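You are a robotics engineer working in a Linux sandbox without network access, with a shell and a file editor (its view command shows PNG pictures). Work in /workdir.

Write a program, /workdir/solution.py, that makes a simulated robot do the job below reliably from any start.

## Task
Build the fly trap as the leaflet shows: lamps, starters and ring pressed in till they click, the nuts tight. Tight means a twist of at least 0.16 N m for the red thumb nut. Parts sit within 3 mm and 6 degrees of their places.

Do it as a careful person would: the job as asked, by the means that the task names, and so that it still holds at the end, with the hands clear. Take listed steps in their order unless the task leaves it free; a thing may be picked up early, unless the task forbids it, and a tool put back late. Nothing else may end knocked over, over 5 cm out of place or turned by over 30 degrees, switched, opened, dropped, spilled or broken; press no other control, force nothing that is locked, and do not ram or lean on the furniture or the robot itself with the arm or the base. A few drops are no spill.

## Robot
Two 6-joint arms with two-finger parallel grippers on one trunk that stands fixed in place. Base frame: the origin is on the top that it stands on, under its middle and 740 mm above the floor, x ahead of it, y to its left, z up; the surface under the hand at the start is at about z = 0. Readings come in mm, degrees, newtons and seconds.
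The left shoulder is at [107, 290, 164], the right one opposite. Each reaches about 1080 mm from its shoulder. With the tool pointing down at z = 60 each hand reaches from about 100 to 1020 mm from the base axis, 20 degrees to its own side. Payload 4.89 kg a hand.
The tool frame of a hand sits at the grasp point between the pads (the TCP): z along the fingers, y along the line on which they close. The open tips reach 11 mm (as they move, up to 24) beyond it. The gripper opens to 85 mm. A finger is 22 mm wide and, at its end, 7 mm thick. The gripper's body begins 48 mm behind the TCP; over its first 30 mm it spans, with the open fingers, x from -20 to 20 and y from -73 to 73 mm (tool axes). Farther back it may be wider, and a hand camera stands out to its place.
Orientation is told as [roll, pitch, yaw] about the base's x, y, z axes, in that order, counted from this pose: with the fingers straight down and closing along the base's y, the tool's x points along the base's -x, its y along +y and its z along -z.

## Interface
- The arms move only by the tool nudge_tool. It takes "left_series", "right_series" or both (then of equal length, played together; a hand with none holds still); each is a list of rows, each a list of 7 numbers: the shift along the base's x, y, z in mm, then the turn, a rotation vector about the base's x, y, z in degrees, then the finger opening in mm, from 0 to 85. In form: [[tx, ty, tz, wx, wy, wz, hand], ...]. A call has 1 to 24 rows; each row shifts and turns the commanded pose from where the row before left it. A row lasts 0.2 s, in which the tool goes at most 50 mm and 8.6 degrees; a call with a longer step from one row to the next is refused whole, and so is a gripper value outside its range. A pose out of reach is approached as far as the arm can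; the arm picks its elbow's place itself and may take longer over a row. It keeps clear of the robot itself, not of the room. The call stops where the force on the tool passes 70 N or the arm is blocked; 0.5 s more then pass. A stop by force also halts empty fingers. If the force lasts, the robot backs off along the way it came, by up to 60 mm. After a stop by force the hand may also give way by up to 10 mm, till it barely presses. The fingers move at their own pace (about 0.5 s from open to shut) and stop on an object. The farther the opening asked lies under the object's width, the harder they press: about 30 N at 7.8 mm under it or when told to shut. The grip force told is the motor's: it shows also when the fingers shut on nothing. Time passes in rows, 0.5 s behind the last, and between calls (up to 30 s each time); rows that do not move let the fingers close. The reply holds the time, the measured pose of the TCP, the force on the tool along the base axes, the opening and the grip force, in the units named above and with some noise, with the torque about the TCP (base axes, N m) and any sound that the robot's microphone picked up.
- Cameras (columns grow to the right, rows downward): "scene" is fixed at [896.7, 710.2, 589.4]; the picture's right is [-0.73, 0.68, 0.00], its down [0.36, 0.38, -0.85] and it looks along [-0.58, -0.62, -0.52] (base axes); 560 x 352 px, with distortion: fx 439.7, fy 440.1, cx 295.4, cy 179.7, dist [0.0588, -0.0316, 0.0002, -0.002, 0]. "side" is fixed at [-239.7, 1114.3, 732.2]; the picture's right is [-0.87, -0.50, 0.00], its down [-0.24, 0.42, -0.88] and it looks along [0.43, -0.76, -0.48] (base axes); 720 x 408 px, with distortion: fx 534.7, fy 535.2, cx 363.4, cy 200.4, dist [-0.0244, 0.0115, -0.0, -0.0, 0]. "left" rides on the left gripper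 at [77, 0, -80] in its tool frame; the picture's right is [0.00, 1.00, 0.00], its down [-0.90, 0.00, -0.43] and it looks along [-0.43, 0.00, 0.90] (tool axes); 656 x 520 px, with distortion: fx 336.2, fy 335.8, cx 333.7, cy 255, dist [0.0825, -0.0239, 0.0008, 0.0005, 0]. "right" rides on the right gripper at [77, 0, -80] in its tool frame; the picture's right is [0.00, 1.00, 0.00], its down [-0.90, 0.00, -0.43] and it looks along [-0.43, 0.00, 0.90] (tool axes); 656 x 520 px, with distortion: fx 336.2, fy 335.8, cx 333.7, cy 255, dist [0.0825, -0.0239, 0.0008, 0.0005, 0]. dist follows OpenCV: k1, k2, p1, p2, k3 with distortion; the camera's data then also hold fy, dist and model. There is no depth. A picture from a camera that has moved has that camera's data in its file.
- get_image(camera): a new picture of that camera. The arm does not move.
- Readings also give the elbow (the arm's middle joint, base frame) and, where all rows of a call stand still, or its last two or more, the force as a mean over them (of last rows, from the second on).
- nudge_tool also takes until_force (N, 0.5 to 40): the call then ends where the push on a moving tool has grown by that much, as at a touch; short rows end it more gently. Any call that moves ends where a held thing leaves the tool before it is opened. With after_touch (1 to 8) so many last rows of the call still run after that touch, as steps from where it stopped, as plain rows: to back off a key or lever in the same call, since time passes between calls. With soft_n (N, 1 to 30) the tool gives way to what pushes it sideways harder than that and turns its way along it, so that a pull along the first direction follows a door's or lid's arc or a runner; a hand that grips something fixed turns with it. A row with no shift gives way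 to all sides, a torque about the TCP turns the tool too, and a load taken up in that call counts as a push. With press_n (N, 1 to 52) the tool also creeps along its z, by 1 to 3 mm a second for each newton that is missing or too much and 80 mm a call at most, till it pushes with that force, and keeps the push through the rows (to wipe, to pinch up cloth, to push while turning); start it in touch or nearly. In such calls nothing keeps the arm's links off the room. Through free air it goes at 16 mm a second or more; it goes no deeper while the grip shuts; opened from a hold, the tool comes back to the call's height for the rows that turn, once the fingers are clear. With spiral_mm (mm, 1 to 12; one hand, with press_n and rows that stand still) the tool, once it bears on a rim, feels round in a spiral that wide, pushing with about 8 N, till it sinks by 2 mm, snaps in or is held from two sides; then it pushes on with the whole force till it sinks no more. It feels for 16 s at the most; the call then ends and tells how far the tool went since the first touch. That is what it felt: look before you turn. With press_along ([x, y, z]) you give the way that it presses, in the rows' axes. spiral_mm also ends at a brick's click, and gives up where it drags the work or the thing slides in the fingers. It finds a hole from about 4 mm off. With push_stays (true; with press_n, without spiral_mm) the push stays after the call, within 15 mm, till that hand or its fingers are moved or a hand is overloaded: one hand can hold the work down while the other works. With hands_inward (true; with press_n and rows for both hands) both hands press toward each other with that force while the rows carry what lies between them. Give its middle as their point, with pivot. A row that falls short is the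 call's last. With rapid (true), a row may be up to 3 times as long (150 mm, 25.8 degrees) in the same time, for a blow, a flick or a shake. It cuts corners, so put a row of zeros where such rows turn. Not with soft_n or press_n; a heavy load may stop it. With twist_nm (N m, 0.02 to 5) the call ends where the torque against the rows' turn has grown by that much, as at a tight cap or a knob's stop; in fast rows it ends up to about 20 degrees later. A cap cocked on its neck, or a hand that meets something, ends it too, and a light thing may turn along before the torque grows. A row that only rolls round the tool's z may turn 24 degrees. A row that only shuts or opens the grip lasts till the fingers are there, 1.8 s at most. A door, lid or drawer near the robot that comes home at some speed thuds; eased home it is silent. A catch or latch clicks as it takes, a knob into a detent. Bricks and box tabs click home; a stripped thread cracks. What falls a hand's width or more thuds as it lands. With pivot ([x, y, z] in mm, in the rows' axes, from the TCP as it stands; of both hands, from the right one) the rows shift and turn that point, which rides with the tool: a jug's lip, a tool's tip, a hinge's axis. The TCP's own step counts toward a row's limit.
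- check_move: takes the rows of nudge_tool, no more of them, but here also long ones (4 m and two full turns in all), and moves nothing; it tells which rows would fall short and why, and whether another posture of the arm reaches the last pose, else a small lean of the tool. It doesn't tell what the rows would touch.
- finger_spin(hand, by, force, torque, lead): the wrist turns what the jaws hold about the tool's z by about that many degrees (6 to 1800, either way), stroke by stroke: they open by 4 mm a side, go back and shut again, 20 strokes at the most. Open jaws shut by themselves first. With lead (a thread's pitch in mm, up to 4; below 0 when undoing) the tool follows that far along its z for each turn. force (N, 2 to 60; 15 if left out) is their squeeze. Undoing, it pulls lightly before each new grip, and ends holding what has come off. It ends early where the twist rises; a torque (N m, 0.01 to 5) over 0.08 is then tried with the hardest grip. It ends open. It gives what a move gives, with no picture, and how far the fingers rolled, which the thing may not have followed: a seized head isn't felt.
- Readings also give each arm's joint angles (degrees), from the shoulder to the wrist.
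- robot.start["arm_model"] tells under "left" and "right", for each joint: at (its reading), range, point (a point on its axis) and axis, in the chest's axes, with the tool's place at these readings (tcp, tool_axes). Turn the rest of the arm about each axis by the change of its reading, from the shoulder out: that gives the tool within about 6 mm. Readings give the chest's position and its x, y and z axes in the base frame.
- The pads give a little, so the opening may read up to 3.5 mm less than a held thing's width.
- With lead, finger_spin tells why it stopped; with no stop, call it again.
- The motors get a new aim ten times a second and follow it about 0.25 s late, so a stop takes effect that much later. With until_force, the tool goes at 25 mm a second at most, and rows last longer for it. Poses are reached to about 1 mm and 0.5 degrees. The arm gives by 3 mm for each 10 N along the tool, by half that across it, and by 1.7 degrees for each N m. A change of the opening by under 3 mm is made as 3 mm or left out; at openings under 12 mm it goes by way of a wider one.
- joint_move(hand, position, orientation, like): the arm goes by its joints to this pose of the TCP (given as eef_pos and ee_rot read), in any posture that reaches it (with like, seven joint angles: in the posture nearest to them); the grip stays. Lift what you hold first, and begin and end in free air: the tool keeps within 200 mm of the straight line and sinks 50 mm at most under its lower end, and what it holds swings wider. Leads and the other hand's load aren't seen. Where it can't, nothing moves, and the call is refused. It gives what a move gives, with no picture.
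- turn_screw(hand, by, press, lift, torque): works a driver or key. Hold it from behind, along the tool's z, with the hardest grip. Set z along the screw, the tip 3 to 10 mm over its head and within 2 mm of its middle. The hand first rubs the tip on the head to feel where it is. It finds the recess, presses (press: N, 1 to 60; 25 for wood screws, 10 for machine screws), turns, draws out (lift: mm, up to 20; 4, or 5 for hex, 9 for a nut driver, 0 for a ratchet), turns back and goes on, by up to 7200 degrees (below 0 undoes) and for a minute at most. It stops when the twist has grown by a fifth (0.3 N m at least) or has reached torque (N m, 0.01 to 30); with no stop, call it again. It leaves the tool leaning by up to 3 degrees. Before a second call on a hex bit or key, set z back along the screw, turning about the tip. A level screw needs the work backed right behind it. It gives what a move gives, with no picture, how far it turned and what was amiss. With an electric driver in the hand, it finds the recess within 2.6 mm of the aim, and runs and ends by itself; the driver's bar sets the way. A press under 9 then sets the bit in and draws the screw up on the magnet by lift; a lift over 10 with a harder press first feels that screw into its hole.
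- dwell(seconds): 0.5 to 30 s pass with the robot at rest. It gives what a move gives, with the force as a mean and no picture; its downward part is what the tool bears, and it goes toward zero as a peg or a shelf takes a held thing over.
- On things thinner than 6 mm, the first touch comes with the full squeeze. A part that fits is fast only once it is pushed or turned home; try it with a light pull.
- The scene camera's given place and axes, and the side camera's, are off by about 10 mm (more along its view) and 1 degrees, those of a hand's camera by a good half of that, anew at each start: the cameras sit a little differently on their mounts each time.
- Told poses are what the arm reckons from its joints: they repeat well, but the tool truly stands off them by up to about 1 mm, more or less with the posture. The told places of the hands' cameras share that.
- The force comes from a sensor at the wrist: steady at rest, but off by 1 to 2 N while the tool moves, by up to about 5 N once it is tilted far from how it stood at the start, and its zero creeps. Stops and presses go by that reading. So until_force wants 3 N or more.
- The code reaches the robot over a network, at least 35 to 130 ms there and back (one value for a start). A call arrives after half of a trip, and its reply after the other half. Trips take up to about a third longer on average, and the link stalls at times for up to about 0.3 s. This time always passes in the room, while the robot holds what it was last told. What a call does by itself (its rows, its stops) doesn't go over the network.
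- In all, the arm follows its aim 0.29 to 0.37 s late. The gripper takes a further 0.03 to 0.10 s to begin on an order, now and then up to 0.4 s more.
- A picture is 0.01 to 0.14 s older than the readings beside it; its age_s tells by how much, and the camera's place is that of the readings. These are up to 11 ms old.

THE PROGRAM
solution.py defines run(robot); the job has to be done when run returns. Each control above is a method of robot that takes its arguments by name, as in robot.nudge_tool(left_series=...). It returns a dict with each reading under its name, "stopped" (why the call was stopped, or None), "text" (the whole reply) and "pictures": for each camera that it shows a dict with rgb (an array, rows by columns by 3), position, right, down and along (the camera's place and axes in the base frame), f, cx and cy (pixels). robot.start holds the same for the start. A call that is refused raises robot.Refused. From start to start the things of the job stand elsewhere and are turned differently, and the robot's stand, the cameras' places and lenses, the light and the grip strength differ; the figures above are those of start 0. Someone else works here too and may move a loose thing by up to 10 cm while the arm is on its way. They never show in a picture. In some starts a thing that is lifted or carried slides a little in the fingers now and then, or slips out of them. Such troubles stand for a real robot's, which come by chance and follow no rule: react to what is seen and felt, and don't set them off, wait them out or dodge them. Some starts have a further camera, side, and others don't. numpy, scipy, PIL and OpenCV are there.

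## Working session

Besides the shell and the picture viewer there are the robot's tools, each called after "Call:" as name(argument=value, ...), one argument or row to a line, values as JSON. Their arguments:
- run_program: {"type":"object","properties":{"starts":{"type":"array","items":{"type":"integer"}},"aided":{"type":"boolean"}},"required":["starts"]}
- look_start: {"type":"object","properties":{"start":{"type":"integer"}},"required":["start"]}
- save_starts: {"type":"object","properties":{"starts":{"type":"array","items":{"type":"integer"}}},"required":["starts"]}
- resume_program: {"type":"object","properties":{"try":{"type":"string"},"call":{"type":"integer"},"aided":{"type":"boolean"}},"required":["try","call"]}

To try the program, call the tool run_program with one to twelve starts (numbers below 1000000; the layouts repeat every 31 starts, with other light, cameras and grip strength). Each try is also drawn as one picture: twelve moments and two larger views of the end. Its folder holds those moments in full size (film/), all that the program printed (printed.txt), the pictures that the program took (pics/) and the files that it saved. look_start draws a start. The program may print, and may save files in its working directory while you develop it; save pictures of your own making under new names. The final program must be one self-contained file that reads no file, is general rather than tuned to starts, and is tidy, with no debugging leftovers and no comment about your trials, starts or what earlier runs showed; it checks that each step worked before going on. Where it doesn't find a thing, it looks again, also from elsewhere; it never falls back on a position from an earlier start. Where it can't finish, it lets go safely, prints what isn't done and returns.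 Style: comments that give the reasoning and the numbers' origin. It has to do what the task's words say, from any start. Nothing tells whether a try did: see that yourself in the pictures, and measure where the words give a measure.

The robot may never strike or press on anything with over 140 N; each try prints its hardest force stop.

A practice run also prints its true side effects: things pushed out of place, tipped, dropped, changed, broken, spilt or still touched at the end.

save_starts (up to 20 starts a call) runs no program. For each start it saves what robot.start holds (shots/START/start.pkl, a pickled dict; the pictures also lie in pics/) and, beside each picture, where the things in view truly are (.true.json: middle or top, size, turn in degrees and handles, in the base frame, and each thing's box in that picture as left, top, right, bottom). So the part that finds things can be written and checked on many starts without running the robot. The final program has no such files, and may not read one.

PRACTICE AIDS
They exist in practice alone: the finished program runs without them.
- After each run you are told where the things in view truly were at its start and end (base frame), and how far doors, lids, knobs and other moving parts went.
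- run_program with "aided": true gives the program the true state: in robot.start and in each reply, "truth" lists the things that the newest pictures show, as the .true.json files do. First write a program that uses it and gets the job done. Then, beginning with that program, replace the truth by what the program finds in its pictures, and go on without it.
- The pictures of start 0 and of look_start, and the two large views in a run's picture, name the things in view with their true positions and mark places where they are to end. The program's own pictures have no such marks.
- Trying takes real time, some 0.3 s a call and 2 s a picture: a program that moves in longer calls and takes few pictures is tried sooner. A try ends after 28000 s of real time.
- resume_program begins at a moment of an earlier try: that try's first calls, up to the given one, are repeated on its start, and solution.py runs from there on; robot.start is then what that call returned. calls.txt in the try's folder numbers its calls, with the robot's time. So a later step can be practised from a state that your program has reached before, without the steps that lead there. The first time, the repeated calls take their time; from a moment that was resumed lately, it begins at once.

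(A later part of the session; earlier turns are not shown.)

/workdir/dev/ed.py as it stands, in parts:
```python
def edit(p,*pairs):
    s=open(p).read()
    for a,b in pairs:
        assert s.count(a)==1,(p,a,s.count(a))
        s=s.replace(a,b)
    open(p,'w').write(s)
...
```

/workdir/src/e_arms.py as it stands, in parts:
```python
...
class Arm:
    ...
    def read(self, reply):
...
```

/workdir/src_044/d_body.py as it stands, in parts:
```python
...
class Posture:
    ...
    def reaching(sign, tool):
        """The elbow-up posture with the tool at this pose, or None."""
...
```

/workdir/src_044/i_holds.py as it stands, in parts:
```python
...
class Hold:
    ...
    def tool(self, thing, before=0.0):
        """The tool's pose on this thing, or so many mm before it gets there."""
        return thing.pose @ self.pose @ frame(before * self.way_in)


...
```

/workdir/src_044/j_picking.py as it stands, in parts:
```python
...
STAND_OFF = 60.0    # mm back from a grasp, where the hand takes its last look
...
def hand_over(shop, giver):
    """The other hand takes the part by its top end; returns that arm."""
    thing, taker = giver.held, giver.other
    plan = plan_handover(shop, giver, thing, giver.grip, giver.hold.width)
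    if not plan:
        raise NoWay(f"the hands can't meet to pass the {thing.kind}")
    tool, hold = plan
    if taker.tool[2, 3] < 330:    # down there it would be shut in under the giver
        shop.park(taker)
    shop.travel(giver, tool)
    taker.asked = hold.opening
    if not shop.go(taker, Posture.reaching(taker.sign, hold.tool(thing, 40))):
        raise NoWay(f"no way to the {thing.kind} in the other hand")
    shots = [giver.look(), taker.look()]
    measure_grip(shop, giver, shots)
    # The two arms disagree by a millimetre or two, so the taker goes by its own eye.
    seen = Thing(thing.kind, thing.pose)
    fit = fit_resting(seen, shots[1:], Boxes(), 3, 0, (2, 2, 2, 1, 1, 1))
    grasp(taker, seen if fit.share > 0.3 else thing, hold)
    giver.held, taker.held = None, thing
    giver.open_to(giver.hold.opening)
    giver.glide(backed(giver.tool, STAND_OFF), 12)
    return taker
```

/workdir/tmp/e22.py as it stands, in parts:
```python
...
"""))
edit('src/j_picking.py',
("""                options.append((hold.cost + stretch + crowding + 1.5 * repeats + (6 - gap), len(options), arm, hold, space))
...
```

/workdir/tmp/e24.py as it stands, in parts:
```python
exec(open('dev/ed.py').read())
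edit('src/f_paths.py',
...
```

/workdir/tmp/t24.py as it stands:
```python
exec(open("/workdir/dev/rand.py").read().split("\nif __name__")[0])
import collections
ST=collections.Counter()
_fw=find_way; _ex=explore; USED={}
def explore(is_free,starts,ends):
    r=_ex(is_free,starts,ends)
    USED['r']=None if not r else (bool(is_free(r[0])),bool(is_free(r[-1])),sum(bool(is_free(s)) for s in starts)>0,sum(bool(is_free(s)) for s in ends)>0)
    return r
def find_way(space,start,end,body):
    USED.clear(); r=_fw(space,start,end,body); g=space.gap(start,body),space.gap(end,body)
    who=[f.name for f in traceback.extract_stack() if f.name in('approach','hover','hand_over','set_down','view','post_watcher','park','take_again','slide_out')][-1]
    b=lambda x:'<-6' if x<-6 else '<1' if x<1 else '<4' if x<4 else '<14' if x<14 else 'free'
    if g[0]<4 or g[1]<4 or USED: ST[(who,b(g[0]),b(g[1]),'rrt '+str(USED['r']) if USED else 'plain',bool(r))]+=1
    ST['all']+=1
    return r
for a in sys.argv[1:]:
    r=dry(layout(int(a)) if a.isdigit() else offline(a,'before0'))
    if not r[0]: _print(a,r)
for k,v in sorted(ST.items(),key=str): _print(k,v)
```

```bash
cd /workdir && cat > tmp/e25.py <<'EOF'
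exec(open('dev/ed.py').read())
edit('src/j_picking.py',("Posture.reaching(taker.sign, hold.tool(thing, 40))","Posture.reaching(taker.sign, hold.tool(thing, STAND_OFF))"))
EOF
python tmp/e25.py; sed -i 's/    if not r\[0\]: _print(a,r)/    _print(a,r[:3],[n for n in r[3] if not n.startswith("moved") and "moved first" not in n])/' tmp/t24.py
(timeout 570 python tmp/t24.py 044_start47 044_start48 044_start77 044_start93 044_start94 044_start95 044_start96 044_start97 044_start98 044_start99 044_start100 044_start104 > tmp/dA.txt 2>&1 &) ; time timeout 570 python tmp/t24.py 100 101 102 103 104 105 106 107 108 109 110 111 | grep -v "True, True, True, True\|'plain', True"; sleep 5; echo; cat tmp/dA.txt | grep -v "True, True, True, True\|'plain', True"
```

```text
100 (True, 26, 585) []
101 (True, 35, 621) []
102 (True, 27, 629) []
103 (True, 25, 594) []
104 (True, 41, 638) ['pushed starter [169. 409.  10.] [200. 293.  10.]']
105 (True, 34, 629) []
106 (True, 35, 638) []
107 (True, 26, 587) []
108 (True, 32, 580) []
109 (True, 23, 582) []
110 (True, 22, 582) []
111 (True, 23, 581) []
all 1603
('approach', '<-6', 'free', 'plain', False) 18
('approach', '<14', 'free', 'rrt (False, True, False, True)', True) 3
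('approach', 'free', '<1', 'plain', False) 3
('approach', 'free', '<14', 'rrt (True, False, True, False)', True) 3
('approach', 'free', '<14', 'rrt None', False) 3
('approach', 'free', '<4', 'rrt (True, False, True, False)', True) 2
('approach', 'free', 'free', 'rrt None', False) 10
('hover', '<-6', 'free', 'plain', False) 15
('hover', '<14', 'free', 'rrt (False, True, False, True)', True) 1
('hover', '<14', 'free', 'rrt None', False) 3
('park', '<14', 'free', 'rrt None', False) 2
('post_watcher', 'free', 'free', 'rrt None', False) 1
('set_down', '<-6', '<14', 'plain', False) 3
('set_down', '<14', '<14', 'rrt None', False) 4
('view', '<-6', 'free', 'plain', False) 1
('view', 'free', 'free', 'rrt None', False) 2

044_start47 (True, 35, 658) []
044_start48 (True, 39, 607) []
044_start77 (True, 21, 538) []
044_start93 (True, 25, 594) []
044_start94 (True, 31, 580) []
044_start95 (True, 23, 580) []
044_start96 (True, 24, 587) []
044_start97 (True, 22, 530) []
044_start98 (True, 31, 590) []
044_start99 (True, 28, 605) []
044_start100 (True, 25, 600) []
044_start104 (True, 28, 625) []
all 1477
('approach', '<-6', 'free', 'plain', False) 6
('approach', '<14', '<14', 'rrt (False, True, False, True)', True) 1
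('approach', '<14', 'free', 'rrt None', False) 1
('approach', 'free', '<14', 'rrt None', False) 2
('approach', 'free', 'free', 'rrt None', False) 8
('hand_over', '<-6', 'free', 'plain', False) 1
('hand_over', '<14', 'free', 'rrt (False, True, False, True)', True) 1
('hand_over', '<14', 'free', 'rrt None', False) 3
('hover', '<-6', 'free', 'plain', False) 6
('hover', 'free', '<1', 'plain', False) 4
('hover', 'free', '<4', 'rrt None', False) 1
('post_watcher', 'free', 'free', 'rrt None', False) 4
('set_down', '<-6', 'free', 'plain', False) 5
('set_down', 'free', '<1', 'plain', False) 1
('set_down', 'free', 'free', 'rrt None', False) 3
('view', '<-6', 'free', 'plain', False) 2
('view', '<14', 'free', 'rrt None', False) 1
('view', 'free', '<14', 'rrt (True, False, True, False)', True) 1
('view', 'free', 'free', 'rrt None', False) 2
real	5m48.370s
user	5m45.307s
sys	0m0.115s
```

```bash
cd /workdir && for s in 77 95 98 104 99; do echo "=== $s"; grep -v "fit_\|STATE\|twist" runs/044_start$s/log.txt | grep -B3 -A3 "PRINT" | grep -v "moved first\|build_in:2485 / take:2447\|is built" | cut -c1-150 | head -60; done 2>&1 | head -150
```

```text
=== 77
[346 531s c49] SEAT 5 card build_in real 825
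[356 548s c50]   > left nudge_tool ['stopped in row 7 (left hand): the held thing left the tool; the comman']
[356 548s c50] build_in:2485 / take:2437 / wrapper:2682 / pick:1732 / glide:819 / follow:812 / nudge:802
[356 548s c50] PRINT card: the card slipped out of the fingers
[363 559s c50]   found card [520.19 251.34  58.99] [ 0. -0.  1.]
[372 572s c50]   picked left 2.9 cost 0.0 F [-0.1  0.4 -0.2]
[380 592s c51]   hover left watched True [  28.64    0.28   82.55    0.23   -0.09 -179.84]
--
[482 738s c60]    stop on way to 7: out 21.4 [ 52.95 -90.15  62.45   0.21   0.11  90.48] F [ 0.7 -4.1  1.1]
[484 740s c60]    stop on way to 7: out 21.7 [ 53.44 -89.53  62.65  -0.26  -0.21  89.88] F [ 1.1 -4.9  0.5]
[485 741s c60] build_in:2492 / put_in:2145 / slide_home:2057
[485 741s c60] PRINT post: the post does not go in
[492 754s c60]   hover left watched True [ 52.68 -91.56 207.85   0.52   0.11  90.38]
[511 785s c64]    stop on way to -5: out 1.3 [ 53.08 -92.85  42.33  -0.08   0.18  90.36] F [-0.21 -0.5   1.3 ]
[517 790s c64]   seat out 0.6
--
[876 1873s c99]   picked right 23.2 cost 0.0 F [ 0.2  0.5 -1.8]
[878 1874s c99]   > right nudge_tool ['stopped in row 4 (right hand): the held thing left the tool; the comma']
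[878 1874s c99] build_in:2492 / put_in:2137 / wrapper:2682 / hover:1999 / travel:1105 / go:1081 / follow:812 / nudge:802
[878 1874s c99] PRINT nut: the nut slipped out of the fingers
[884 1883s c99]   found nut [ 400.05 -403.61    7.49] [ 0. -0.  1.]
[893 1896s c100]   picked right 23.6 cost 0.0 F [ 0.4  0.8 -2. ]
[898 1905s c100]   hover right watched True [-52.8  -93.24 207.79   0.03   0.27 -59.6 ]
--
[958 2172s c105]   > left nudge_tool ['heard: snap', 'stopped in row 14 (left hand): touch']
[958 2172s c105]    stop on way to -14: out 1.0 [  0.31  -0.45 164.21  -0.25  -0.11   0.16] F [-0.42 -0.69  2.1 ]
[964 2177s c106]   seat out -0.0
[968 2184s c106] END real 4336
=== 95
[399 639s c51]   picked left 20.0 cost 0.0 F [ 0.   1.1 -0.8]
[405 651s c51]   hover left watched True [ 52.47 -93.62 208.29  -0.43  -0.18 -89.89]
[409 653s c53] build_in:2492 / put_in:2144 / line_up:1923 / measure_grip:1805
[409 653s c53] PRINT post: the post can't be made out in the hand
[413 657s c53]   hover left watched True [ 53.61 -93.12 207.98   0.02  -0.2  -89.79]
[427 681s c56]    stop on way to -5: out 0.8 [ 53.18 -93.01  41.81   0.02   0.1  -90.22] F [0.1 1.3 0.5]
[433 686s c56]   seat out 0.5
--
[580 922s c72]    stop on way to -5: out 4.2 [-52.67   0.06  49.17  -0.01   0.09   0.57] F [-0.4   0.8  -0.11]
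[582 925s c72]    stop on way to -5: out 4.1 [-54.07   0.27  49.06  -0.01  -0.02  -0.13] F [ 0.5  0.6 -0.2]
[583 926s c72] build_in:2492 / put_in:2145 / slide_home:2057
[583 926s c72] PRINT wide grille: the wide grille does not go in
[591 940s c72]   hover left watched True [-52.94  -0.11 190.87  -0.11   0.08  -0.13]
[604 964s c75]    stop on way to -5: out 1.1 [-52.32  -0.6   46.06  -0.12  -0.01  -0.24] F [-0.2  0.4  0.2]
[610 969s c76]   seat out -0.2
--
[874 2075s c102]   picked left 33.9 cost 4.2 F [-0.1  1.7  3.7]
[880 2086s c102]   set down left [291.1 609.8  55.2]
[889 2097s c102]   > left nudge_tool ['stopped in row 6 (left hand): the held thing left the tool; the comman']
[889 2097s c102] build_in:2485 / take:2437 / wrapper:2682 / pick:1732 / glide:819 / follow:812 / nudge:802
[889 2097s c102] PRINT ring: the ring slipped out of the fingers
[895 2106s c102]   found ring [245.81 580.2    7.39] [-0.98 -0.   -0.2 ]
[904 2120s c103]   picked left 9.9 cost 1.0 F [ 0.1 -1.   2.2]
[919 2147s c104]   handed to right 6.7
--
[935 2181s c105]   > right nudge_tool ['heard: snap', 'stopped in row 14 (right hand): touch']
[935 2181s c105]    stop on way to -14: out 0.2 [  0.06   0.53 163.39  -0.21  -0.51 179.84] F [-0.41  0.1   1.7 ]
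[941 2187s c105]   seat out 0.2
[945 2194s c106] END real 4206
=== 98
[648 994s c77]   seat out -0.6
[648 994s c77] SEAT 14 roof build_in real 1568
[656 1007s c77] build_in:2485 / take:2437 / wrapper:2682 / pick:1731 / grasp:1694
[656 1007s c77] PRINT roof: the fingers were stopped on their way to the roof
[660 1014s c77] build_in:2485 / take:2437 / wrapper:2682 / pick:1725
[660 1014s c77] PRINT roof: the roof is not where it was
[665 1022s c77]   found roof [ 446.25 -399.82   11.93] [-0.  0.  1.]
[674 1038s c78]   picked right 43.9 cost 0.0 F [ 0.8  0.4 -1. ]
[680 1049s c78]   hover right watched True [ -0.13  -0.   207.76   0.15  -0.05   0.03]
--
[868 1823s c95]    stop on way to 2: out 12.9 [-51.27 -89.97 169.94  -0.34   0.14  30.63] F [-1.3   0.19  0.19]
[870 1826s c95]    stop on way to 2: out 12.7 [-52.33 -90.9  169.74   0.41   0.04  31.63] F [-0.9  -0.2   0.39]
[871 1827s c95] build_in:2492 / put_in:2145 / slide_home:2057
[871 1827s c95] PRINT nut: the nut does not go in
[877 1833s c95]   hover left watched True [-52.82 -93.28 208.12  -0.19  -0.03  30.13]
[888 1847s c98]    stop on way to 2: out 6.6 [-54.15 -94.16 163.63  -0.18   0.15  30.1 ] F [-4.39 -1.11 -1.53]
[889 1910s c98]   > left finger_spin ['fingers rolled: 1050.0', 'strokes: 7', 1050.0, -0.01, np.float64(190.1)]
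--
[911 2055s c100]   picked right 34.0 cost 0.0 F [ 1.1 -0.9  0.1]
[919 2071s c103]   set down right [149.6 161.   75. ]
[928 2086s c103]   picked right 9.9 cost 0.0 F [ 1.3 -0.5  0. ]
[943 2109s c104]   handed to left 6.9
[950 2120s c105]   hover left watched True [  0.64   0.27 214.74  -0.11   0.07   0.45]
--
[958 2136s c105]   > left nudge_tool ['heard: snap', 'stopped in row 15 (left hand): touch']
[958 2136s c105]    stop on way to -14: out 0.4 [ -0.18   0.03 163.55   0.03  -0.13  -0.09] F [-0.7   0.19  0.8 ]
[964 2141s c106]   seat out 0.0
[968 2148s c106] END real 4295
=== 104
[126 185s c25] SEAT 1 lamp build_in real 267
[137 203s c25]   > right nudge_tool ['stopped in row 6 (right hand): the held thing left the tool; the comma']
[137 203s c25] build_in:2485 / take:2437 / wrapper:2682 / pick:1732 / glide:819 / follow:812 / nudge:802
[137 203s c25] PRINT lamp: the lamp slipped out of the fingers
[144 213s c25]   found lamp [195.8  101.89   8.28] [-1.    0.   -0.05]
[153 226s c26]   picked left 27.3 cost 1.0 F [-0.6 -2.  -0.9]
[167 248s c27]   handed to right 11.7
--
[323 511s c42]   picked right 35.9 cost 5.7 F [ 1.  -0.4 -1.4]
[332 528s c43]   set down right [ 96.5 227.8  64.4]
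[351 562s c43]   picked right 21.1 cost 0.0 F [ 0.9  0.  -0.1]
[366 590s c45]   handed to left 20.7
[375 612s c45]   hover left watched True [ -8.01 -65.57  82.83  -0.11  -0.11   0.11]
--
[701 1138s c80]   seat out -0.4
[701 1138s c80] SEAT 14 roof build_in real 1665
[706 1147s c81] build_in:2485 / take:2437 / wrapper:2682 / pick:1725
[706 1147s c81] PRINT roof: the roof is not where it was
[711 1152s c81]   found roof [ 349.49 -292.19   11.96] [-0. -0.  1.]
[721 1170s c81]   picked left 44.1 cost 0.0 F [-0.6 -1.9 -3. ]
[730 1186s c84]   hover left watched True [  0.43  -0.25 208.02  -0.06   0.06  -0.22]
--
[967 2205s c105]   > left nudge_tool ['heard: snap', 'stopped in row 13 (left hand): touch']
[967 2205s c105]    stop on way to -14: out 0.8 [  0.65   0.3  164.02  -0.26  -0.03  -0.01] F [ 0.17 -2.89  1.7 ]
[973 2211s c105]   seat out 0.5
[977 2218s c106] END real 4053
=== 99
[407 662s c50] SEAT 7 post build_in real 950
[417 679s c50]   > right nudge_tool ['stopped in row 8 (right hand): the held thing left the tool; the comma']
[417 679s c50] build_in:2485 / take:2437 / wrapper:2682 / pick:1732 / glide:819 / follow:812 / nudge:802
[417 679s c50] PRINT post: the post slipped out of the fingers
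[424 691s c51]   found post [330.13 251.31  72.85] [ 0. -0.  1.]
[435 707s c51]   picked right 20.0 cost 1.0 F [-0.2  0.8 -1.5]
[439 716s c51]   hover right watched True [ 53.01 -92.77 208.05   0.12   0.   -89.79]
--
[916 2176s c100]   > right nudge_tool ['heard: snap', 'stopped in row 12 (right hand): touch']
[916 2176s c100]    stop on way to -14: out 1.1 [  0.08  -0.57 164.32  -0.02   0.33 179.87] F [-1.    0.32  2.  ]
[922 2182s c100]   seat out 0.4
[926 2189s c100] END real 3977
```

```bash
cd /workdir && ls && wc -l src/*.py && cat dev/args.py dev/main.py dev/build.py
```

```text
cases
dev
pics
runs
shots
solution.py
src
src_026
src_030
src_037
src_043
src_044
start0
tmp
   144 src/a_geometry.py
   286 src/b_edges.py
   135 src/c_shapes.py
   120 src/d_body.py
   181 src/e_arms.py
   272 src/f_paths.py
   171 src/g_finding.py
   158 src/h_survey.py
   143 src/i_holds.py
   235 src/j_picking.py
    92 src/k_watching.py
   225 src/l_seating.py
   225 src/m_clearing.py
   207 src/n_job.py
  2594 total
FROM,FIRST,LAST,SPIN=None,0,99,True
# dev main: the real run(), logged; SPIN=False leaves the nuts loose on the rods; FROM resumes a state
_run=run
def print(*a,**k):
    if k.get('file'): return __import__('builtins').print(*a,**k)
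    log('PRINT',*a); __import__('builtins').print(*a)
_insist=insist
def insist(shop,seat,step,*a):
    global SHOP; SHOP=shop
    k=SEATS.index(seat); log('SEAT',k,seat.kind,step.__name__,'real',round(_tm.time()-T0))
    if k>=LAST: raise Lost('dev stop')
    if step.__name__=='build_in': save_state(shop,f'before{k}')
    if SPIN=='check' and seat.kind=='ring':
        try:
            sh=close_look(shop,[apply(shop.base.pose,(0,0,185))],[0,60,-60],(10,25),(300,380))
            true=[t for t in REC.get_image(camera=sh.arm.name).get('truth',[]) if 'nut' in t['name']][0]
            nut=min([t for t in shop.things if t.kind=='nut'],key=lambda t:norm(t.middle()-true['centre']))
            arm=min(shop.arms,key=lambda a:norm(a.tool[:3,3]-nut.pose[:3,3])); nut.pose=frame(nut.pose[:3,3])@turn(z=heading(arm.tool[:3,1]))
            take_again(shop,arm,nut); arm.held=None; truth(arm,'nut')
            for tq in (0.2,0.25,0.3,0.35,0.45,0.6):
                arm.call('finger_spin',hand=arm.name,by=60,lead=PITCH,force=15,torque=tq); arm.aim=arm.tool; log('   NUT tq',tq); truth(arm,'nut')
            let_go(arm)
        except (Trouble,IndexError,AttributeError) as e: log('check failed',e)
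    def logged(*b):
        try: return step(*b)
        except Trouble:
            log(' / '.join(f'{f.name}:{f.lineno}' for f in _tb.extract_tb(_sys.exc_info()[2])[1:])); save_state(shop,f'trouble{REC.n}'); raise
    return _insist(shop,seat,logged,*a)
_survey=survey
def survey(shop):
    _survey(shop); log('wall',shop.wall,'base',shop.base.pose[:3,3],heading(shop.base.pose[:3,0]))
    for t in shop.things[1:]:
        if t.kind in KIT or 'board' in t.kind: log('  ',t.kind,t.middle().round())
traced('look_at_seat',lambda r,*a: log(f'  seat out {r:.1f}'))
traced('find_again',lambda r,shop,t: log('  found',t.kind,t.middle(),t.pose[2,:3]))
traced('set_down',lambda r,shop,arm,*a: log('  set down',arm.name,arm.tool[:3,3]))
traced('slide_out',lambda r,shop,t,*a: log('  pushed',t.kind,t.middle()))
traced('hand_over',lambda r,shop,*a: log('  handed to',r.name,r.opening))
if not SPIN:
    def tighten(shop,arm): return True
    _las=look_at_seat
    def look_at_seat(shop,arm,thing,seat,*a): return _las(shop,arm,thing,seat,*a)-7*(seat.kind=='nut')
T0=_tm.time()
def run(robot):
    global REC,SEATS
    try:
        if FROM:
            shop=load_state(robot,FROM)
            try:
                for seat in SEATS[FIRST:]: insist(shop,seat,build_in,seat)
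            except (Trouble,Lost) as t: print('Stopped',t)
            clear_hands(shop)
        else:
            REC=Rec(robot); _run(REC)
    except Exception: log(_tb.format_exc()[-1500:]); print('CRASH')
    log('END real',round(_tm.time()-T0))
#!/usr/bin/env python3
"""build.py [dev_main.py]  -> solution.py ; with an argument, the dev hook and that main are appended."""
import glob,sys
parts=[open(f).read().rstrip('\n') for f in sorted(glob.glob('/workdir/src/*.py'))]
if len(sys.argv)>1:
    parts+=[open('/workdir/dev/hook.py').read()]+[open(f).read() for f in sys.argv[1:]]
open('/workdir/solution.py','w').write('\n\n\n'.join(parts)+'\n')
compile(open('/workdir/solution.py').read(),'solution.py','exec')
print('built',sum(p.count('\n') for p in parts),'lines')
```

```bash
cd /workdir && cat src/n_job.py
```

```text
# ----------------------------------------------------------------------------
# The job
# ----------------------------------------------------------------------------
TRIES = 12


def label_up(shop, starter):
    """A starter's outline is the same either way up; its top end is the one with the white print."""
    for end, outward in ((36, 1), (0, -1)):
        facing = heading(-outward * starter.pose[:3, 2])
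        spots = np.vstack([circle(radius, end, count=round(10 * radius)) for radius in np.arange(0.5, 8, 0.5)])
        shot = close_look(shop, apply(starter.pose, spots[::40]), [facing, facing + 25, facing - 25], (50, 40, 30),
                          (190, 240, 300), [starter])
        if shot:
            if not look_again(shop, starter, shot):
                raise Gone(starter, "is not where it was")
            colours = shot.colours(shot.project(apply(starter.pose, spots))[None])[0]
            # Red over green is about 0.4 on the bare green, and 0.75 on the print.
            paleness = colours[:, 0] / np.maximum(colours[:, 1], 0.02)
            if (np.percentile(paleness, 97) - np.median(paleness) > 0.12) != (end > 0):
                starter.pose = starter.rested = starter.pose @ shift(z=36) @ turn(y=180)
            return
    raise NoWay("neither end of the starter can be seen")


def how_to_take(shop, thing, seat):
    """The holds and the test that picking needs: a standing part goes straight in, a lying one changes hands,
    and one on its head is tipped over first."""
    if is_upright(thing):
        return (lambda part: holds_from_above(part.kind),
                lambda arm, hold: ways_in(shop, arm, thing, seat, inv(hold.pose), hold.opening))

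    def can_be_tipped(arm, hold):
        return any(ways_down(shop, arm, thing, tipped_spots(shop, thing, hold), inv(hold.pose), hold.opening))

    def can_be_passed(arm, hold):
        plan = plan_handover(shop, arm, thing, inv(hold.pose), hold.width)
        return plan and ways_in(shop, arm.other, thing, seat, inv(plan[1].pose), plan[1].opening)

    return (holds_for_carrying, can_be_tipped) if is_upturned(thing.pose) else (holds_for_passing, can_be_passed)


def take(shop, seat):
    """Picks up a part for this seat and returns the arm. If none can be taken as it lies, one is moved first."""
    parts = sorted(loose(shop, seat.kind), key=lambda part: len(part.tried) // 2)
    if not parts:    # the search for it starts at the base, which hides most
        shop.things.append(Thing(seat.kind, shop.base.pose))
        raise Gone(shop.things[-1], "has not been seen yet")
    for thing in parts:
        try:
            if thing.kind == "starter":
                label_up(shop, thing)
            return pick(shop, thing, *how_to_take(shop, thing, seat))
        except NoWay:
            continue

    def can_be_taken():
        holds_for, suits = how_to_take(shop, parts[0], seat)
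        easy = [hold for hold in holds_for(parts[0]) if hold.cost < 1.5 or is_upturned(parts[0].pose)]
        return any(plan_pick(shop, parts[0], easy, suits))

    move_aside(shop, parts[0], LANE.at(shop.base.pose), can_be_taken)
    raise Trouble(f"the {seat.kind} had to be moved first")


def make_room(shop):
    """Moves what lies in the tray's way, and the last parts where the finished trap would shut them in."""
    lane, trap = LANE.at(shop.base.pose), TRAP.at(shop.base.pose)
    for thing in loose(shop):
        shop.unseen = trap
        shut_in = thing.kind in ("nut", "ring") and thing.boxes().gap(trap) < 40 and not within_grasp(shop, thing)
        shop.unseen = Boxes()
        if shut_in or (thing.kind in (*SMALL_PARTS, "block") and thing.boxes().gap(lane) < 1):
            move_aside(shop, thing, lane + trap.grown(20))


def holder(shop):
    return next((arm for arm in shop.arms if arm.held), None)


def can_go_in(shop, arm, seat):
    """Whether to go on with the part as it is held. One from a rack wouldn't stand on the table anyway;
    the others get a fresh grip when half of the tries are spent."""
    if arm.held.kind != seat.kind or not arm.hold.for_fitting:
        return False
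    return bool(arm.held.support or (shop.setbacks != TRIES // 2
                                     and ways_in(shop, arm, arm.held, seat, arm.grip, arm.hold.opening)))


def build_in(shop, seat):
    """Takes the step up from whatever state an earlier try left."""
    arm = holder(shop)
    if arm and not can_go_in(shop, arm, seat):
        thing = arm.held
        if not lay_aside(shop, arm):
            raise Gone(thing, "may have toppled")
        arm = None
    if not arm:
        if seat.kind == "tray":
            make_room(shop)
        arm = take(shop, seat)
    if is_upturned(arm.held.rested):
        thing = arm.held
        set_down(shop, arm, tipped_spots(shop, thing, arm.hold))
        raise Gone(thing, "lay on its head and has been tipped over")
    if not arm.hold.for_fitting:
        arm = hand_over(shop, arm)
    put_in(shop, arm, seat)


def put_back(shop, block, home):
    """The wooden block is no part of the trap, so it ends where it stood, or as near as the tray's handle lets it."""
    arm = holder(shop)
    if not arm and norm(block.pose[:2, 3] - home[:2, 3]) < 30:
        return
    alike = [home @ turn(z=angle) for angle in range(0, 360, 90)]
    home = min(alike, key=lambda pose: norm(rotation_between(pose, block.pose)))
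    spots = list(itertools.islice(spots_near(shop, block, home, 4, Boxes(), cell=5), 60))
    set_down(shop, arm or pick_to_carry(shop, block, spots[:20]), spots)


def draw_back(shop, arm, seat):
    """After a trouble: out of the seat and off whatever the hand is close to, gently, so that it can travel again."""
    if arm.held and arm.held.kind == seat.kind:
        out = still_out(shop, arm, seat)
        line = apply(shop.base.pose, seat.pose[:3, 3] + out * seat.away)
        if out < seat.entry + 12 and norm(arm.held.pose[:3, 3] - line) < 15:
            arm.feel(frame(shop.base.pose[:3, :3] @ seat.away * (seat.entry + 15 - out)) @ arm.aim, 6, 4)
    for _ in range(3):
        space, body = shop.space(arm), arm.travelling_body()
        if space.gap(arm.posture, body) > 3:
            return
        ways = [backed(arm.tool, 25), shift(z=25) @ arm.tool, shift(y=25) @ arm.tool]    # the last leads off the wall
        arm.feel(max(ways, key=lambda way: space.gap(Posture.reaching(arm.sign, way), body)), 10, 4)


def is_missing(shop, thing):
    """Whether a built-in part's place can be seen, and is empty."""
    shot = close_look(shop, thing.boxes().corners(), (0, 180, 40, -40), (40, 25), (260, 340), [thing])
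    if not shot:
        return False
    place_trap(shop, shot)
    fit = fit_resting(Thing(thing.kind, thing.pose), [shot], shop.blinds([thing]).grown(-0.3), sigma=(1,) * 6)
    return fit.count >= 12 and fit.share < 0.45


def mend(shop):
    """After a pop, each part that had clicked in is looked at, and one that has come out is built in again."""
    missing = [seat for seat, thing in shop.built.items() if seat.clicks and is_missing(shop, thing)]
    for arm in shop.arms:
        arm.heard_pop = False
    for seat in missing:
        shop.built.pop(seat).support = None
    for seat in missing:
        insist(shop, seat, build_in, seat)


def insist(shop, seat, step, *arguments):
    """Runs a step until it works. After a trouble the hands draw back, and what has strayed is looked for."""
    strayed = None
    for shop.setbacks in range(TRIES + 1):
        try:
            for arm in shop.arms * bool(shop.setbacks):
                draw_back(shop, arm, seat)
            if shop.setbacks == TRIES:
                break
            if strayed:
                find_again(shop, strayed)
                strayed = None
            if any(arm.heard_pop for arm in shop.arms):
                mend(shop)
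            return step(shop, *arguments)
        except Trouble as trouble:
            print(f"{seat.kind}: {trouble}")
            strayed = trouble.thing if isinstance(trouble, Gone) else strayed
    raise Lost(f"the {seat.kind} did not go in within {TRIES} tries")


def clear_hands(shop):
    """Sets down what a hand still holds and lifts both arms out of the way."""
    for arm in shop.arms:
        try:
            if arm.held:
                lay_aside(shop, arm)
            shop.park(arm)
        except Trouble as trouble:
            print(f"the {arm.name} hand could not be cleared: {trouble}")


def run(robot):
    shop = Workshop(robot)
    try:
        try:
            survey(shop)
        except Trouble as trouble:    # something may have been moved meanwhile
            print(f"survey: {trouble}")
            survey(shop)
        homes = [(block, block.pose) for block in loose(shop, "block")]
        for seat in SEATS:
            insist(shop, seat, build_in, seat)
            for block, home in homes * (seat.kind == "tray"):
                insist(shop, seat, put_back, block, home)
        print("The fly trap is built.")
    except (Trouble, Lost) as trouble:
        print(f"Stopped: {trouble}. Not done: {', '.join(seat.kind for seat in SEATS if seat not in shop.built)}.")
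    finally:
        clear_hands(shop)
```

```bash
cd /workdir && cat dev/hook.py && ls runs/044_start100 && ls dev/x_* | tail -5 && sed -n 345,355p runs/044_start100/calls.txt | cut -c1-200
```

```text
# ---- development hook (not part of the final program) ----
import pickle as _pk, time as _tm, traceback as _tb, os as _os
np.set_printoptions(precision=2,suppress=True,linewidth=170)
class Rec:
    """Wraps the robot: counts calls and records replies."""
    def __init__(s,robot,n=0):
        s._r=robot; s.start=robot.start; s.Refused=robot.Refused; s.n=n; s.t=robot.start['time']; s.f=open('calls.pkl','wb'); s.last={k:v for k,v in robot.start.items() if k not in ('pictures','truth')}
        _pk.dump(('start',{}, {k:v for k,v in robot.start.items() if k!='pictures'}),s.f)
    def __getattr__(s,name):
        if name.startswith('__'): raise AttributeError(name)
        fn=getattr(s._r,name)
        def call(**kw):
            s.n+=1
            r=fn(**kw); s.t=r.get('time',s.t); q=dict(r)
            if r.get('pictures'):
                q['pictures']={c:{k:v for k,v in p.items() if k!='rgb'} for c,p in r['pictures'].items()}
                for c,p in r['pictures'].items(): cv2.imwrite(f'c{s.n:04d}_{c}.png',p['rgb'][...,::-1])
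            if 'left_eef_pos' in q: s.last={k:v for k,v in q.items() if k not in ('pictures','truth')}
            _pk.dump((name,kw,q),s.f); s.f.flush()
            return r
        return call
    def __getstate__(s): return {}
REC=None
def log(*a):
    print(f'[{REC.n} {REC.t:.0f}s]',*a,flush=True)
_LOG=None
def log(*a):
    global _LOG
    _LOG=_LOG or open('log.txt','w')
    print(f'[{REC.n} {REC.t:.0f}s c{_tm.process_time():.0f}]',*a,file=_LOG,flush=True)
_look=Arm.look
SHOTS=[]
def _look2(self):
    s=_look(self); s.n=REC.n
    SHOTS.append((REC.n,self.name,s.tool,s.opening,s.robot.middles,s.robot.halves,s.robot.axes))
    _pk.dump(SHOTS,open('shots.pkl','wb')); return s
Arm.look=_look2
_fit=Fit.__init__
def _fit2(self,jobs,sigma,sweep=None,start=None):
    _fit(self,jobs,sigma,sweep,start)
    if VERBOSE: log('   fit',[getattr(j[0],'n',None) for j in jobs],np.array(self.shares),self.count,self.values)
VERBOSE=True
Fit.__init__=_fit2
def save_state(shop,name):
    for a in shop.arms: a.robot=None
    st=dict(n=REC.n,reply=REC.last,wall=shop.wall,things=[dict(kind=t.kind,pose=t.pose,rested=t.rested,support=shop.things.index(t.support) if t.support in shop.things else None) for t in shop.things],
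            arms=[dict(fix=a.camera_fix,asked=a.asked,grip=a.grip,held=shop.things.index(a.held) if a.held else None,hold=getattr(a,'hold',None).__dict__ if a.held else None) for a in shop.arms])
    for a in shop.arms: a.robot=REC
    _pk.dump(st,open(f'state_{name}.pkl','wb')); log('STATE',name,REC.n)
def load_state(robot,path):
    global REC
    st=_pk.load(open('/workdir/runs/'+path,'rb')); REC=Rec(robot,st['n']); shop=Workshop(REC); shop.wall=st['wall']; shop.unseen=Boxes()
    for d in st['things']:
        t=Thing(d['kind'],d['pose']); t.__dict__.update(d); shop.things.append(t)
    shop.base=[t for t in shop.things if t.kind=='base'][0]
    for t in shop.things: t.support=shop.base if getattr(t,'on_base',None) is not None else None if t.support is None else shop.things[t.support]
    for a,d in zip(shop.arms,st['arms']):
        a.camera_fix,a.asked,a.grip=d['fix'],d['asked'],d['grip']
        if d['held'] is not None: a.held=shop.things[d['held']]; a.hold=Hold.__new__(Hold); a.hold.__dict__.update(d['hold'])
    return shop
def _overlay(fit):
    ims={}
    for t in fit.trace(2.0):
        s=t.shot; at,w=t.edges(1.3); k=id(s)
        if k not in ims: ims[k]=cv2.resize(np.clip(s.rgb**0.7*130,0,255).astype(np.uint8)[...,::-1],None,fx=1.5,fy=1.5,interpolation=cv2.INTER_CUBIC)
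        for p,o,ww in zip(t.start,at,w):
            q=((p+0.5)*1.5-0.5)*8; cv2.circle(ims[k],(int(q[0]),int(q[1])),7,(0,255,0) if abs(o)<1 and ww>0.25 else (0,0,255),-1,cv2.LINE_AA,3)
    return np.hstack(list(ims.values()))
import sys as _sys
def _fit2(self,jobs,sigma,sweep=None,start=None):
    _fit(self,jobs,sigma,sweep,start)
    f=_sys._getframe(1); who=f.f_code.co_name; up=f.f_back.f_code.co_name
    if up in ('find','<genexpr>') or who=='calibrate' or not VERBOSE: return
    log('   ',who,'<',up,sorted({getattr(j[0],'n',0) for j in jobs}),np.array(self.shares),self.count,self.values[:6],round(self.evidence))
    if self.count: cv2.imwrite(f'f{REC.n:04d}_{who}_{getattr(jobs[0][0],"n",0)}.jpg',_overlay(self))
Fit.__init__=_fit2
_call=Arm.call
_SKIP=('time','left_','right_','chest','left joints','right joints','head pan','stops so far')
def _call2(self,control,**kw):
    r=_call(self,control,**kw)
    extra=[l for l in r['text'].split('\n') if l and not l.startswith(_SKIP)]
    extra=[l.replace("the force on the tool changed by as much as was asked; the commanded pose now lies on the row's line, as far along as the tool got",'touch') for l in extra]
    extra=[l[:70] for l in extra]
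    if control=='finger_spin': extra+=[r.get('fingers rolled'),r[self.name+'_wrist_torque'][2],self.tool[2,3]]
    if extra and not (len(extra)==1 and str(extra[0]).endswith('touch')): log('  >',self.name,control,extra)
    return r
Arm.call=_call2
def rel(shop,arm):
    p=inv(shop.base.pose)@arm.tool@arm.grip
    return np.r_[p[:3,3],Rotation.from_matrix(p[:3,:3]).as_rotvec(degrees=True)]
def guarded(fn):
    def run(robot):
        try: fn(robot)
        except Exception: log(_tb.format_exc()[-700:])
    return run
def of(shop,kind): return [t for t in shop.things if t.kind==kind and t.support is not shop.base]
def F(shop,arm): return shop.base.pose[:3,:3].T@arm.force
def say(shop,arm,tag=''): log(tag,rel(shop,arm),'F',F(shop,arm),'T',arm.torque,'op',arm.opening)
def probe(shop,arm,way,force=3,pace=0.5,back=True,tag='probe'):
    start=arm.aim; d=shop.base.pose[:3,:3]@np.array(way,float)
    hit=arm.feel(frame(d)@arm.aim,force,pace); arm.nudge(np.zeros((3,6))); say(shop,arm,f'{tag} {way} hit={hit}')
    if back: arm.glide(start,4)
    return hit
def truth(cam,*names):
    r=REC.get_image(camera=cam.name if hasattr(cam,'name') else cam)
    for t in r.get('truth',[]):
        if any(n in t['name'] for n in names): log('   TRUE',[v for k,v in t.items() if 'box' not in k])
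def traced(name,after=None):
    fn=globals()[name]
    def wrapper(*a,**k):
        r=fn(*a,**k)
        if after: after(r,*a)
        return r
    globals()[name]=wrapper
traced('advance',lambda r,shop,arm,seat,to,force,pace: r is not False and r is not np.False_ and log(f'   stop on way to {to:.0f}: out {still_out(shop,arm,seat):.1f}',rel(shop,arm),'F',F(shop,arm)))
traced('hover',lambda r,shop,arm,seat: log('  hover',arm.name,'watched',r[1],rel(shop,arm)))
traced('pick',lambda arm,shop,thing,*a: log('  picked',arm.name,arm.opening,'cost',round(arm.hold.cost,1),'F',arm.force))
def sides(shop,arm,d=3):
    for w in ((d,0,0),(-d,0,0),(0,d,0),(0,-d,0)): probe(shop,arm,w,3,0.4)
def curve(shop,arm,n,step=1.0,limit=40):
    for k in range(n):
        arm.sounds=''; arm.nudge([np.r_[0,0,-step,0,0,0]]+[np.zeros(6)]*2); say(shop,arm,'curve')
        if arm.force[2]>limit: break
c0006_left.png
c0012_left.png
c0016_left.png
c0020_left.png
c0024_left.png
c0028_left.png
c0032_left.png
c0036_left.png
c0042_right.png
c0046_right.png
c0050_right.png
c0054_right.png
c0058_right.png
c0062_right.png
c0066_left.png
c0070_right.png
c0076_left.png
c0087_left.png
c0089_right.png
c0092_left.png
c0094_right.png
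c0102_left.png
c0104_right.png
c0110_left.png
c0123_left.png
c0125_right.png
c0138_right.png
c0140_left.png
c0143_right.png
c0145_left.png
c0153_right.png
c0155_left.png
c0162_right.png
c0174_right.png
c0176_left.png
c0191_left.png
c0193_right.png
c0196_left.png
c0198_right.png
c0206_left.png
c0208_right.png
c0214_right.png
c0220_right.png
c0232_right.png
c0234_left.png
c0248_left.png
c0250_right.png
c0253_left.png
c0255_right.png
c0262_left.png
c0264_right.png
c0270_right.png
c0277_right.png
c0295_left.png
c0302_right.png
c0314_right.png
c0316_left.png
c0331_left.png
c0333_right.png
c0336_left.png
c0338_right.png
c0345_left.png
c0347_right.png
c0355_left.png
c0366_left.png
c0368_right.png
c0371_left.png
c0373_right.png
c0380_left.png
c0382_right.png
c0389_right.png
c0400_right.png
c0402_left.png
c0405_right.png
c0407_left.png
c0416_right.png
c0418_left.png
c0424_right.png
c0434_right.png
c0436_left.png
c0439_right.png
c0441_left.png
c0450_right.png
c0452_left.png
c0457_left.png
c0468_left.png
c0470_right.png
c0473_left.png
c0475_right.png
c0484_left.png
c0486_right.png
c0490_left.png
c0502_left.png
c0504_right.png
c0507_left.png
c0509_right.png
c0518_left.png
c0520_right.png
c0526_left.png
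c0539_left.png
c0541_right.png
c0544_left.png
c0546_right.png
c0554_left.png
c0556_right.png
c0560_left.png
c0571_left.png
c0573_right.png
c0576_left.png
c0578_right.png
c0586_left.png
c0588_right.png
c0592_left.png
c0604_left.png
c0606_right.png
c0609_left.png
c0611_right.png
c0619_left.png
c0621_right.png
c0625_left.png
c0637_left.png
c0639_right.png
c0642_left.png
c0644_right.png
c0652_left.png
c0654_right.png
c0659_right.png
c0673_right.png
c0675_left.png
c0678_right.png
c0680_left.png
c0688_right.png
c0690_left.png
c0697_left.png
c0710_left.png
c0712_right.png
c0715_left.png
c0717_right.png
c0728_left.png
c0730_right.png
c0736_right.png
c0747_right.png
c0749_left.png
c0752_right.png
c0754_left.png
c0765_right.png
c0767_left.png
c0776_left.png
c0788_left.png
c0790_right.png
c0793_left.png
c0795_right.png
c0806_left.png
c0808_right.png
c0814_left.png
c0824_left.png
c0826_right.png
c0829_left.png
c0831_right.png
c0849_left.png
c0851_right.png
c0856_left.png
c0870_left.png
c0872_right.png
c0884_right.png
c0886_left.png
c0894_right.png
c0896_left.png
calls.pkl
calls.txt
f0076_fit_resting_76.jpg
f0089_fit_held_87.jpg
f0089_fit_resting_89.jpg
f0089_fit_trap_89.jpg
f0094_fit_held_92.jpg
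f0094_fit_resting_94.jpg
f0094_fit_trap_94.jpg
f0104_fit_resting_102.jpg
f0104_fit_trap_102.jpg
f0104_fit_trap_104.jpg
f0110_fit_resting_110.jpg
f0125_fit_held_123.jpg
f0125_fit_resting_125.jpg
f0140_fit_held_138.jpg
f0140_fit_trap_138.jpg
f0140_fit_trap_140.jpg
f0145_fit_held_143.jpg
f0145_fit_trap_143.jpg
f0145_fit_trap_145.jpg
f0155_fit_resting_153.jpg
f0155_fit_trap_153.jpg
f0155_fit_trap_155.jpg
f0162_fit_resting_162.jpg
f0176_fit_held_174.jpg
f0176_fit_resting_176.jpg
f0193_fit_held_191.jpg
f0193_fit_trap_191.jpg
f0193_fit_trap_193.jpg
f0198_fit_held_196.jpg
f0198_fit_trap_196.jpg
f0198_fit_trap_198.jpg
f0208_fit_resting_206.jpg
f0208_fit_trap_206.jpg
f0208_fit_trap_208.jpg
f0214_fit_resting_214.jpg
f0220_fit_resting_220.jpg
f0234_fit_held_232.jpg
f0234_fit_resting_234.jpg
f0250_fit_held_248.jpg
f0250_fit_trap_248.jpg
f0250_fit_trap_250.jpg
f0255_fit_held_253.jpg
f0255_fit_trap_253.jpg
f0255_fit_trap_255.jpg
f0264_fit_resting_262.jpg
f0264_fit_trap_262.jpg
f0264_fit_trap_264.jpg
f0270_fit_resting_270.jpg
f0277_fit_resting_277.jpg
f0295_fit_resting_295.jpg
f0302_fit_resting_302.jpg
f0316_fit_held_314.jpg
f0316_fit_resting_316.jpg
f0333_fit_held_331.jpg
f0333_fit_trap_331.jpg
f0333_fit_trap_333.jpg
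f0338_fit_held_336.jpg
f0338_fit_trap_336.jpg
f0338_fit_trap_338.jpg
f0347_fit_resting_345.jpg
f0347_fit_trap_345.jpg
f0347_fit_trap_347.jpg
f0355_fit_resting_355.jpg
f0368_fit_held_366.jpg
f0368_fit_trap_366.jpg
f0368_fit_trap_368.jpg
f0373_fit_held_371.jpg
f0373_fit_trap_371.jpg
f0373_fit_trap_373.jpg
f0382_fit_resting_380.jpg
f0382_fit_trap_380.jpg
f0382_fit_trap_382.jpg
f0389_fit_resting_389.jpg
f0402_fit_held_400.jpg
f0402_fit_trap_400.jpg
f0402_fit_trap_402.jpg
f0407_fit_held_405.jpg
f0407_fit_trap_405.jpg
f0407_fit_trap_407.jpg
f0418_fit_resting_416.jpg
f0418_fit_trap_416.jpg
f0418_fit_trap_418.jpg
f0424_fit_resting_424.jpg
f0436_fit_held_434.jpg
f0436_fit_trap_434.jpg
f0436_fit_trap_436.jpg
f0441_fit_held_439.jpg
f0441_fit_trap_439.jpg
f0441_fit_trap_441.jpg
f0452_fit_resting_450.jpg
f0452_fit_trap_450.jpg
f0452_fit_trap_452.jpg
f0457_fit_resting_457.jpg
f0470_fit_held_468.jpg
f0470_fit_trap_468.jpg
f0470_fit_trap_470.jpg
f0475_fit_held_473.jpg
f0475_fit_trap_473.jpg
f0475_fit_trap_475.jpg
f0486_fit_resting_484.jpg
f0486_fit_trap_484.jpg
f0486_fit_trap_486.jpg
f0490_fit_resting_490.jpg
f0504_fit_held_502.jpg
f0504_fit_trap_502.jpg
f0504_fit_trap_504.jpg
f0509_fit_held_507.jpg
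f0509_fit_trap_507.jpg
f0509_fit_trap_509.jpg
f0520_fit_resting_518.jpg
f0520_fit_trap_518.jpg
f0520_fit_trap_520.jpg
f0526_fit_resting_526.jpg
f0541_fit_held_539.jpg
f0541_fit_trap_539.jpg
f0541_fit_trap_541.jpg
f0546_fit_held_544.jpg
f0546_fit_trap_544.jpg
f0546_fit_trap_546.jpg
f0556_fit_resting_554.jpg
f0556_fit_trap_554.jpg
f0556_fit_trap_556.jpg
f0560_fit_resting_560.jpg
f0573_fit_held_571.jpg
f0573_fit_trap_571.jpg
f0573_fit_trap_573.jpg
f0578_fit_held_576.jpg
f0578_fit_trap_576.jpg
f0578_fit_trap_578.jpg
f0588_fit_resting_586.jpg
f0588_fit_trap_586.jpg
f0588_fit_trap_588.jpg
f0592_fit_resting_592.jpg
f0606_fit_held_604.jpg
f0606_fit_trap_604.jpg
f0606_fit_trap_606.jpg
f0611_fit_held_609.jpg
f0611_fit_trap_609.jpg
f0611_fit_trap_611.jpg
f0621_fit_resting_619.jpg
f0621_fit_trap_619.jpg
f0621_fit_trap_621.jpg
f0625_fit_resting_625.jpg
f0639_fit_held_637.jpg
f0639_fit_trap_637.jpg
f0639_fit_trap_639.jpg
f0644_fit_held_642.jpg
f0644_fit_trap_642.jpg
f0644_fit_trap_644.jpg
f0654_fit_resting_652.jpg
f0654_fit_trap_652.jpg
f0654_fit_trap_654.jpg
f0659_fit_resting_659.jpg
f0675_fit_held_673.jpg
f0675_fit_resting_675.jpg
f0675_fit_trap_675.jpg
f0680_fit_held_678.jpg
f0680_fit_resting_680.jpg
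f0680_fit_trap_680.jpg
f0690_fit_resting_688.jpg
f0690_fit_trap_688.jpg
f0690_fit_trap_690.jpg
f0697_fit_resting_697.jpg
f0712_fit_held_710.jpg
f0712_fit_trap_710.jpg
f0712_fit_trap_712.jpg
f0717_fit_held_715.jpg
f0717_fit_trap_715.jpg
f0717_fit_trap_717.jpg
f0730_fit_resting_728.jpg
f0730_fit_trap_728.jpg
f0730_fit_trap_730.jpg
f0736_fit_resting_736.jpg
f0749_fit_held_747.jpg
f0749_fit_trap_747.jpg
f0749_fit_trap_749.jpg
f0754_fit_held_752.jpg
f0754_fit_trap_752.jpg
f0754_fit_trap_754.jpg
f0767_fit_resting_765.jpg
f0767_fit_trap_765.jpg
f0767_fit_trap_767.jpg
f0776_fit_resting_776.jpg
f0790_fit_held_788.jpg
f0790_fit_trap_788.jpg
f0790_fit_trap_790.jpg
f0795_fit_held_793.jpg
f0795_fit_trap_793.jpg
f0795_fit_trap_795.jpg
f0808_fit_resting_806.jpg
f0808_fit_trap_806.jpg
f0808_fit_trap_808.jpg
f0814_fit_resting_814.jpg
f0826_fit_held_824.jpg
f0826_fit_trap_824.jpg
f0826_fit_trap_826.jpg
f0831_fit_held_829.jpg
f0831_fit_trap_829.jpg
f0831_fit_trap_831.jpg
f0851_fit_resting_849.jpg
f0851_fit_trap_849.jpg
f0851_fit_trap_851.jpg
f0856_fit_resting_856.jpg
f0872_fit_held_870.jpg
f0872_fit_resting_872.jpg
f0886_fit_held_884.jpg
f0886_fit_trap_884.jpg
f0886_fit_trap_886.jpg
f0896_fit_resting_894.jpg
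f0896_fit_trap_894.jpg
f0896_fit_trap_896.jpg
film
film.png
log.txt
pics
printed.txt
shots.pkl
solution.py
state_before0.pkl
state_before1.pkl
state_before10.pkl
state_before11.pkl
state_before12.pkl
state_before13.pkl
state_before14.pkl
state_before15.pkl
state_before16.pkl
state_before17.pkl
state_before18.pkl
state_before19.pkl
state_before2.pkl
state_before3.pkl
state_before4.pkl
state_before5.pkl
state_before6.pkl
state_before7.pkl
state_before8.pkl
state_before9.pkl
state_trouble287.pkl
dev/x_post.py
dev/x_post2.py
dev/x_push.py
dev/x_self.py
dev/x_survey.py
345 559.7 s get_image
346 560.9 s nudge_tool
347 561.0 s get_image
348 563.6 s nudge_tool
349 565.7 s nudge_tool
350 565.8 s check_move
351 571.4 s nudge_tool
352 577.0 s nudge_tool
353 582.6 s nudge_tool
354 583.7 s nudge_tool
355 583.8 s get_image
```

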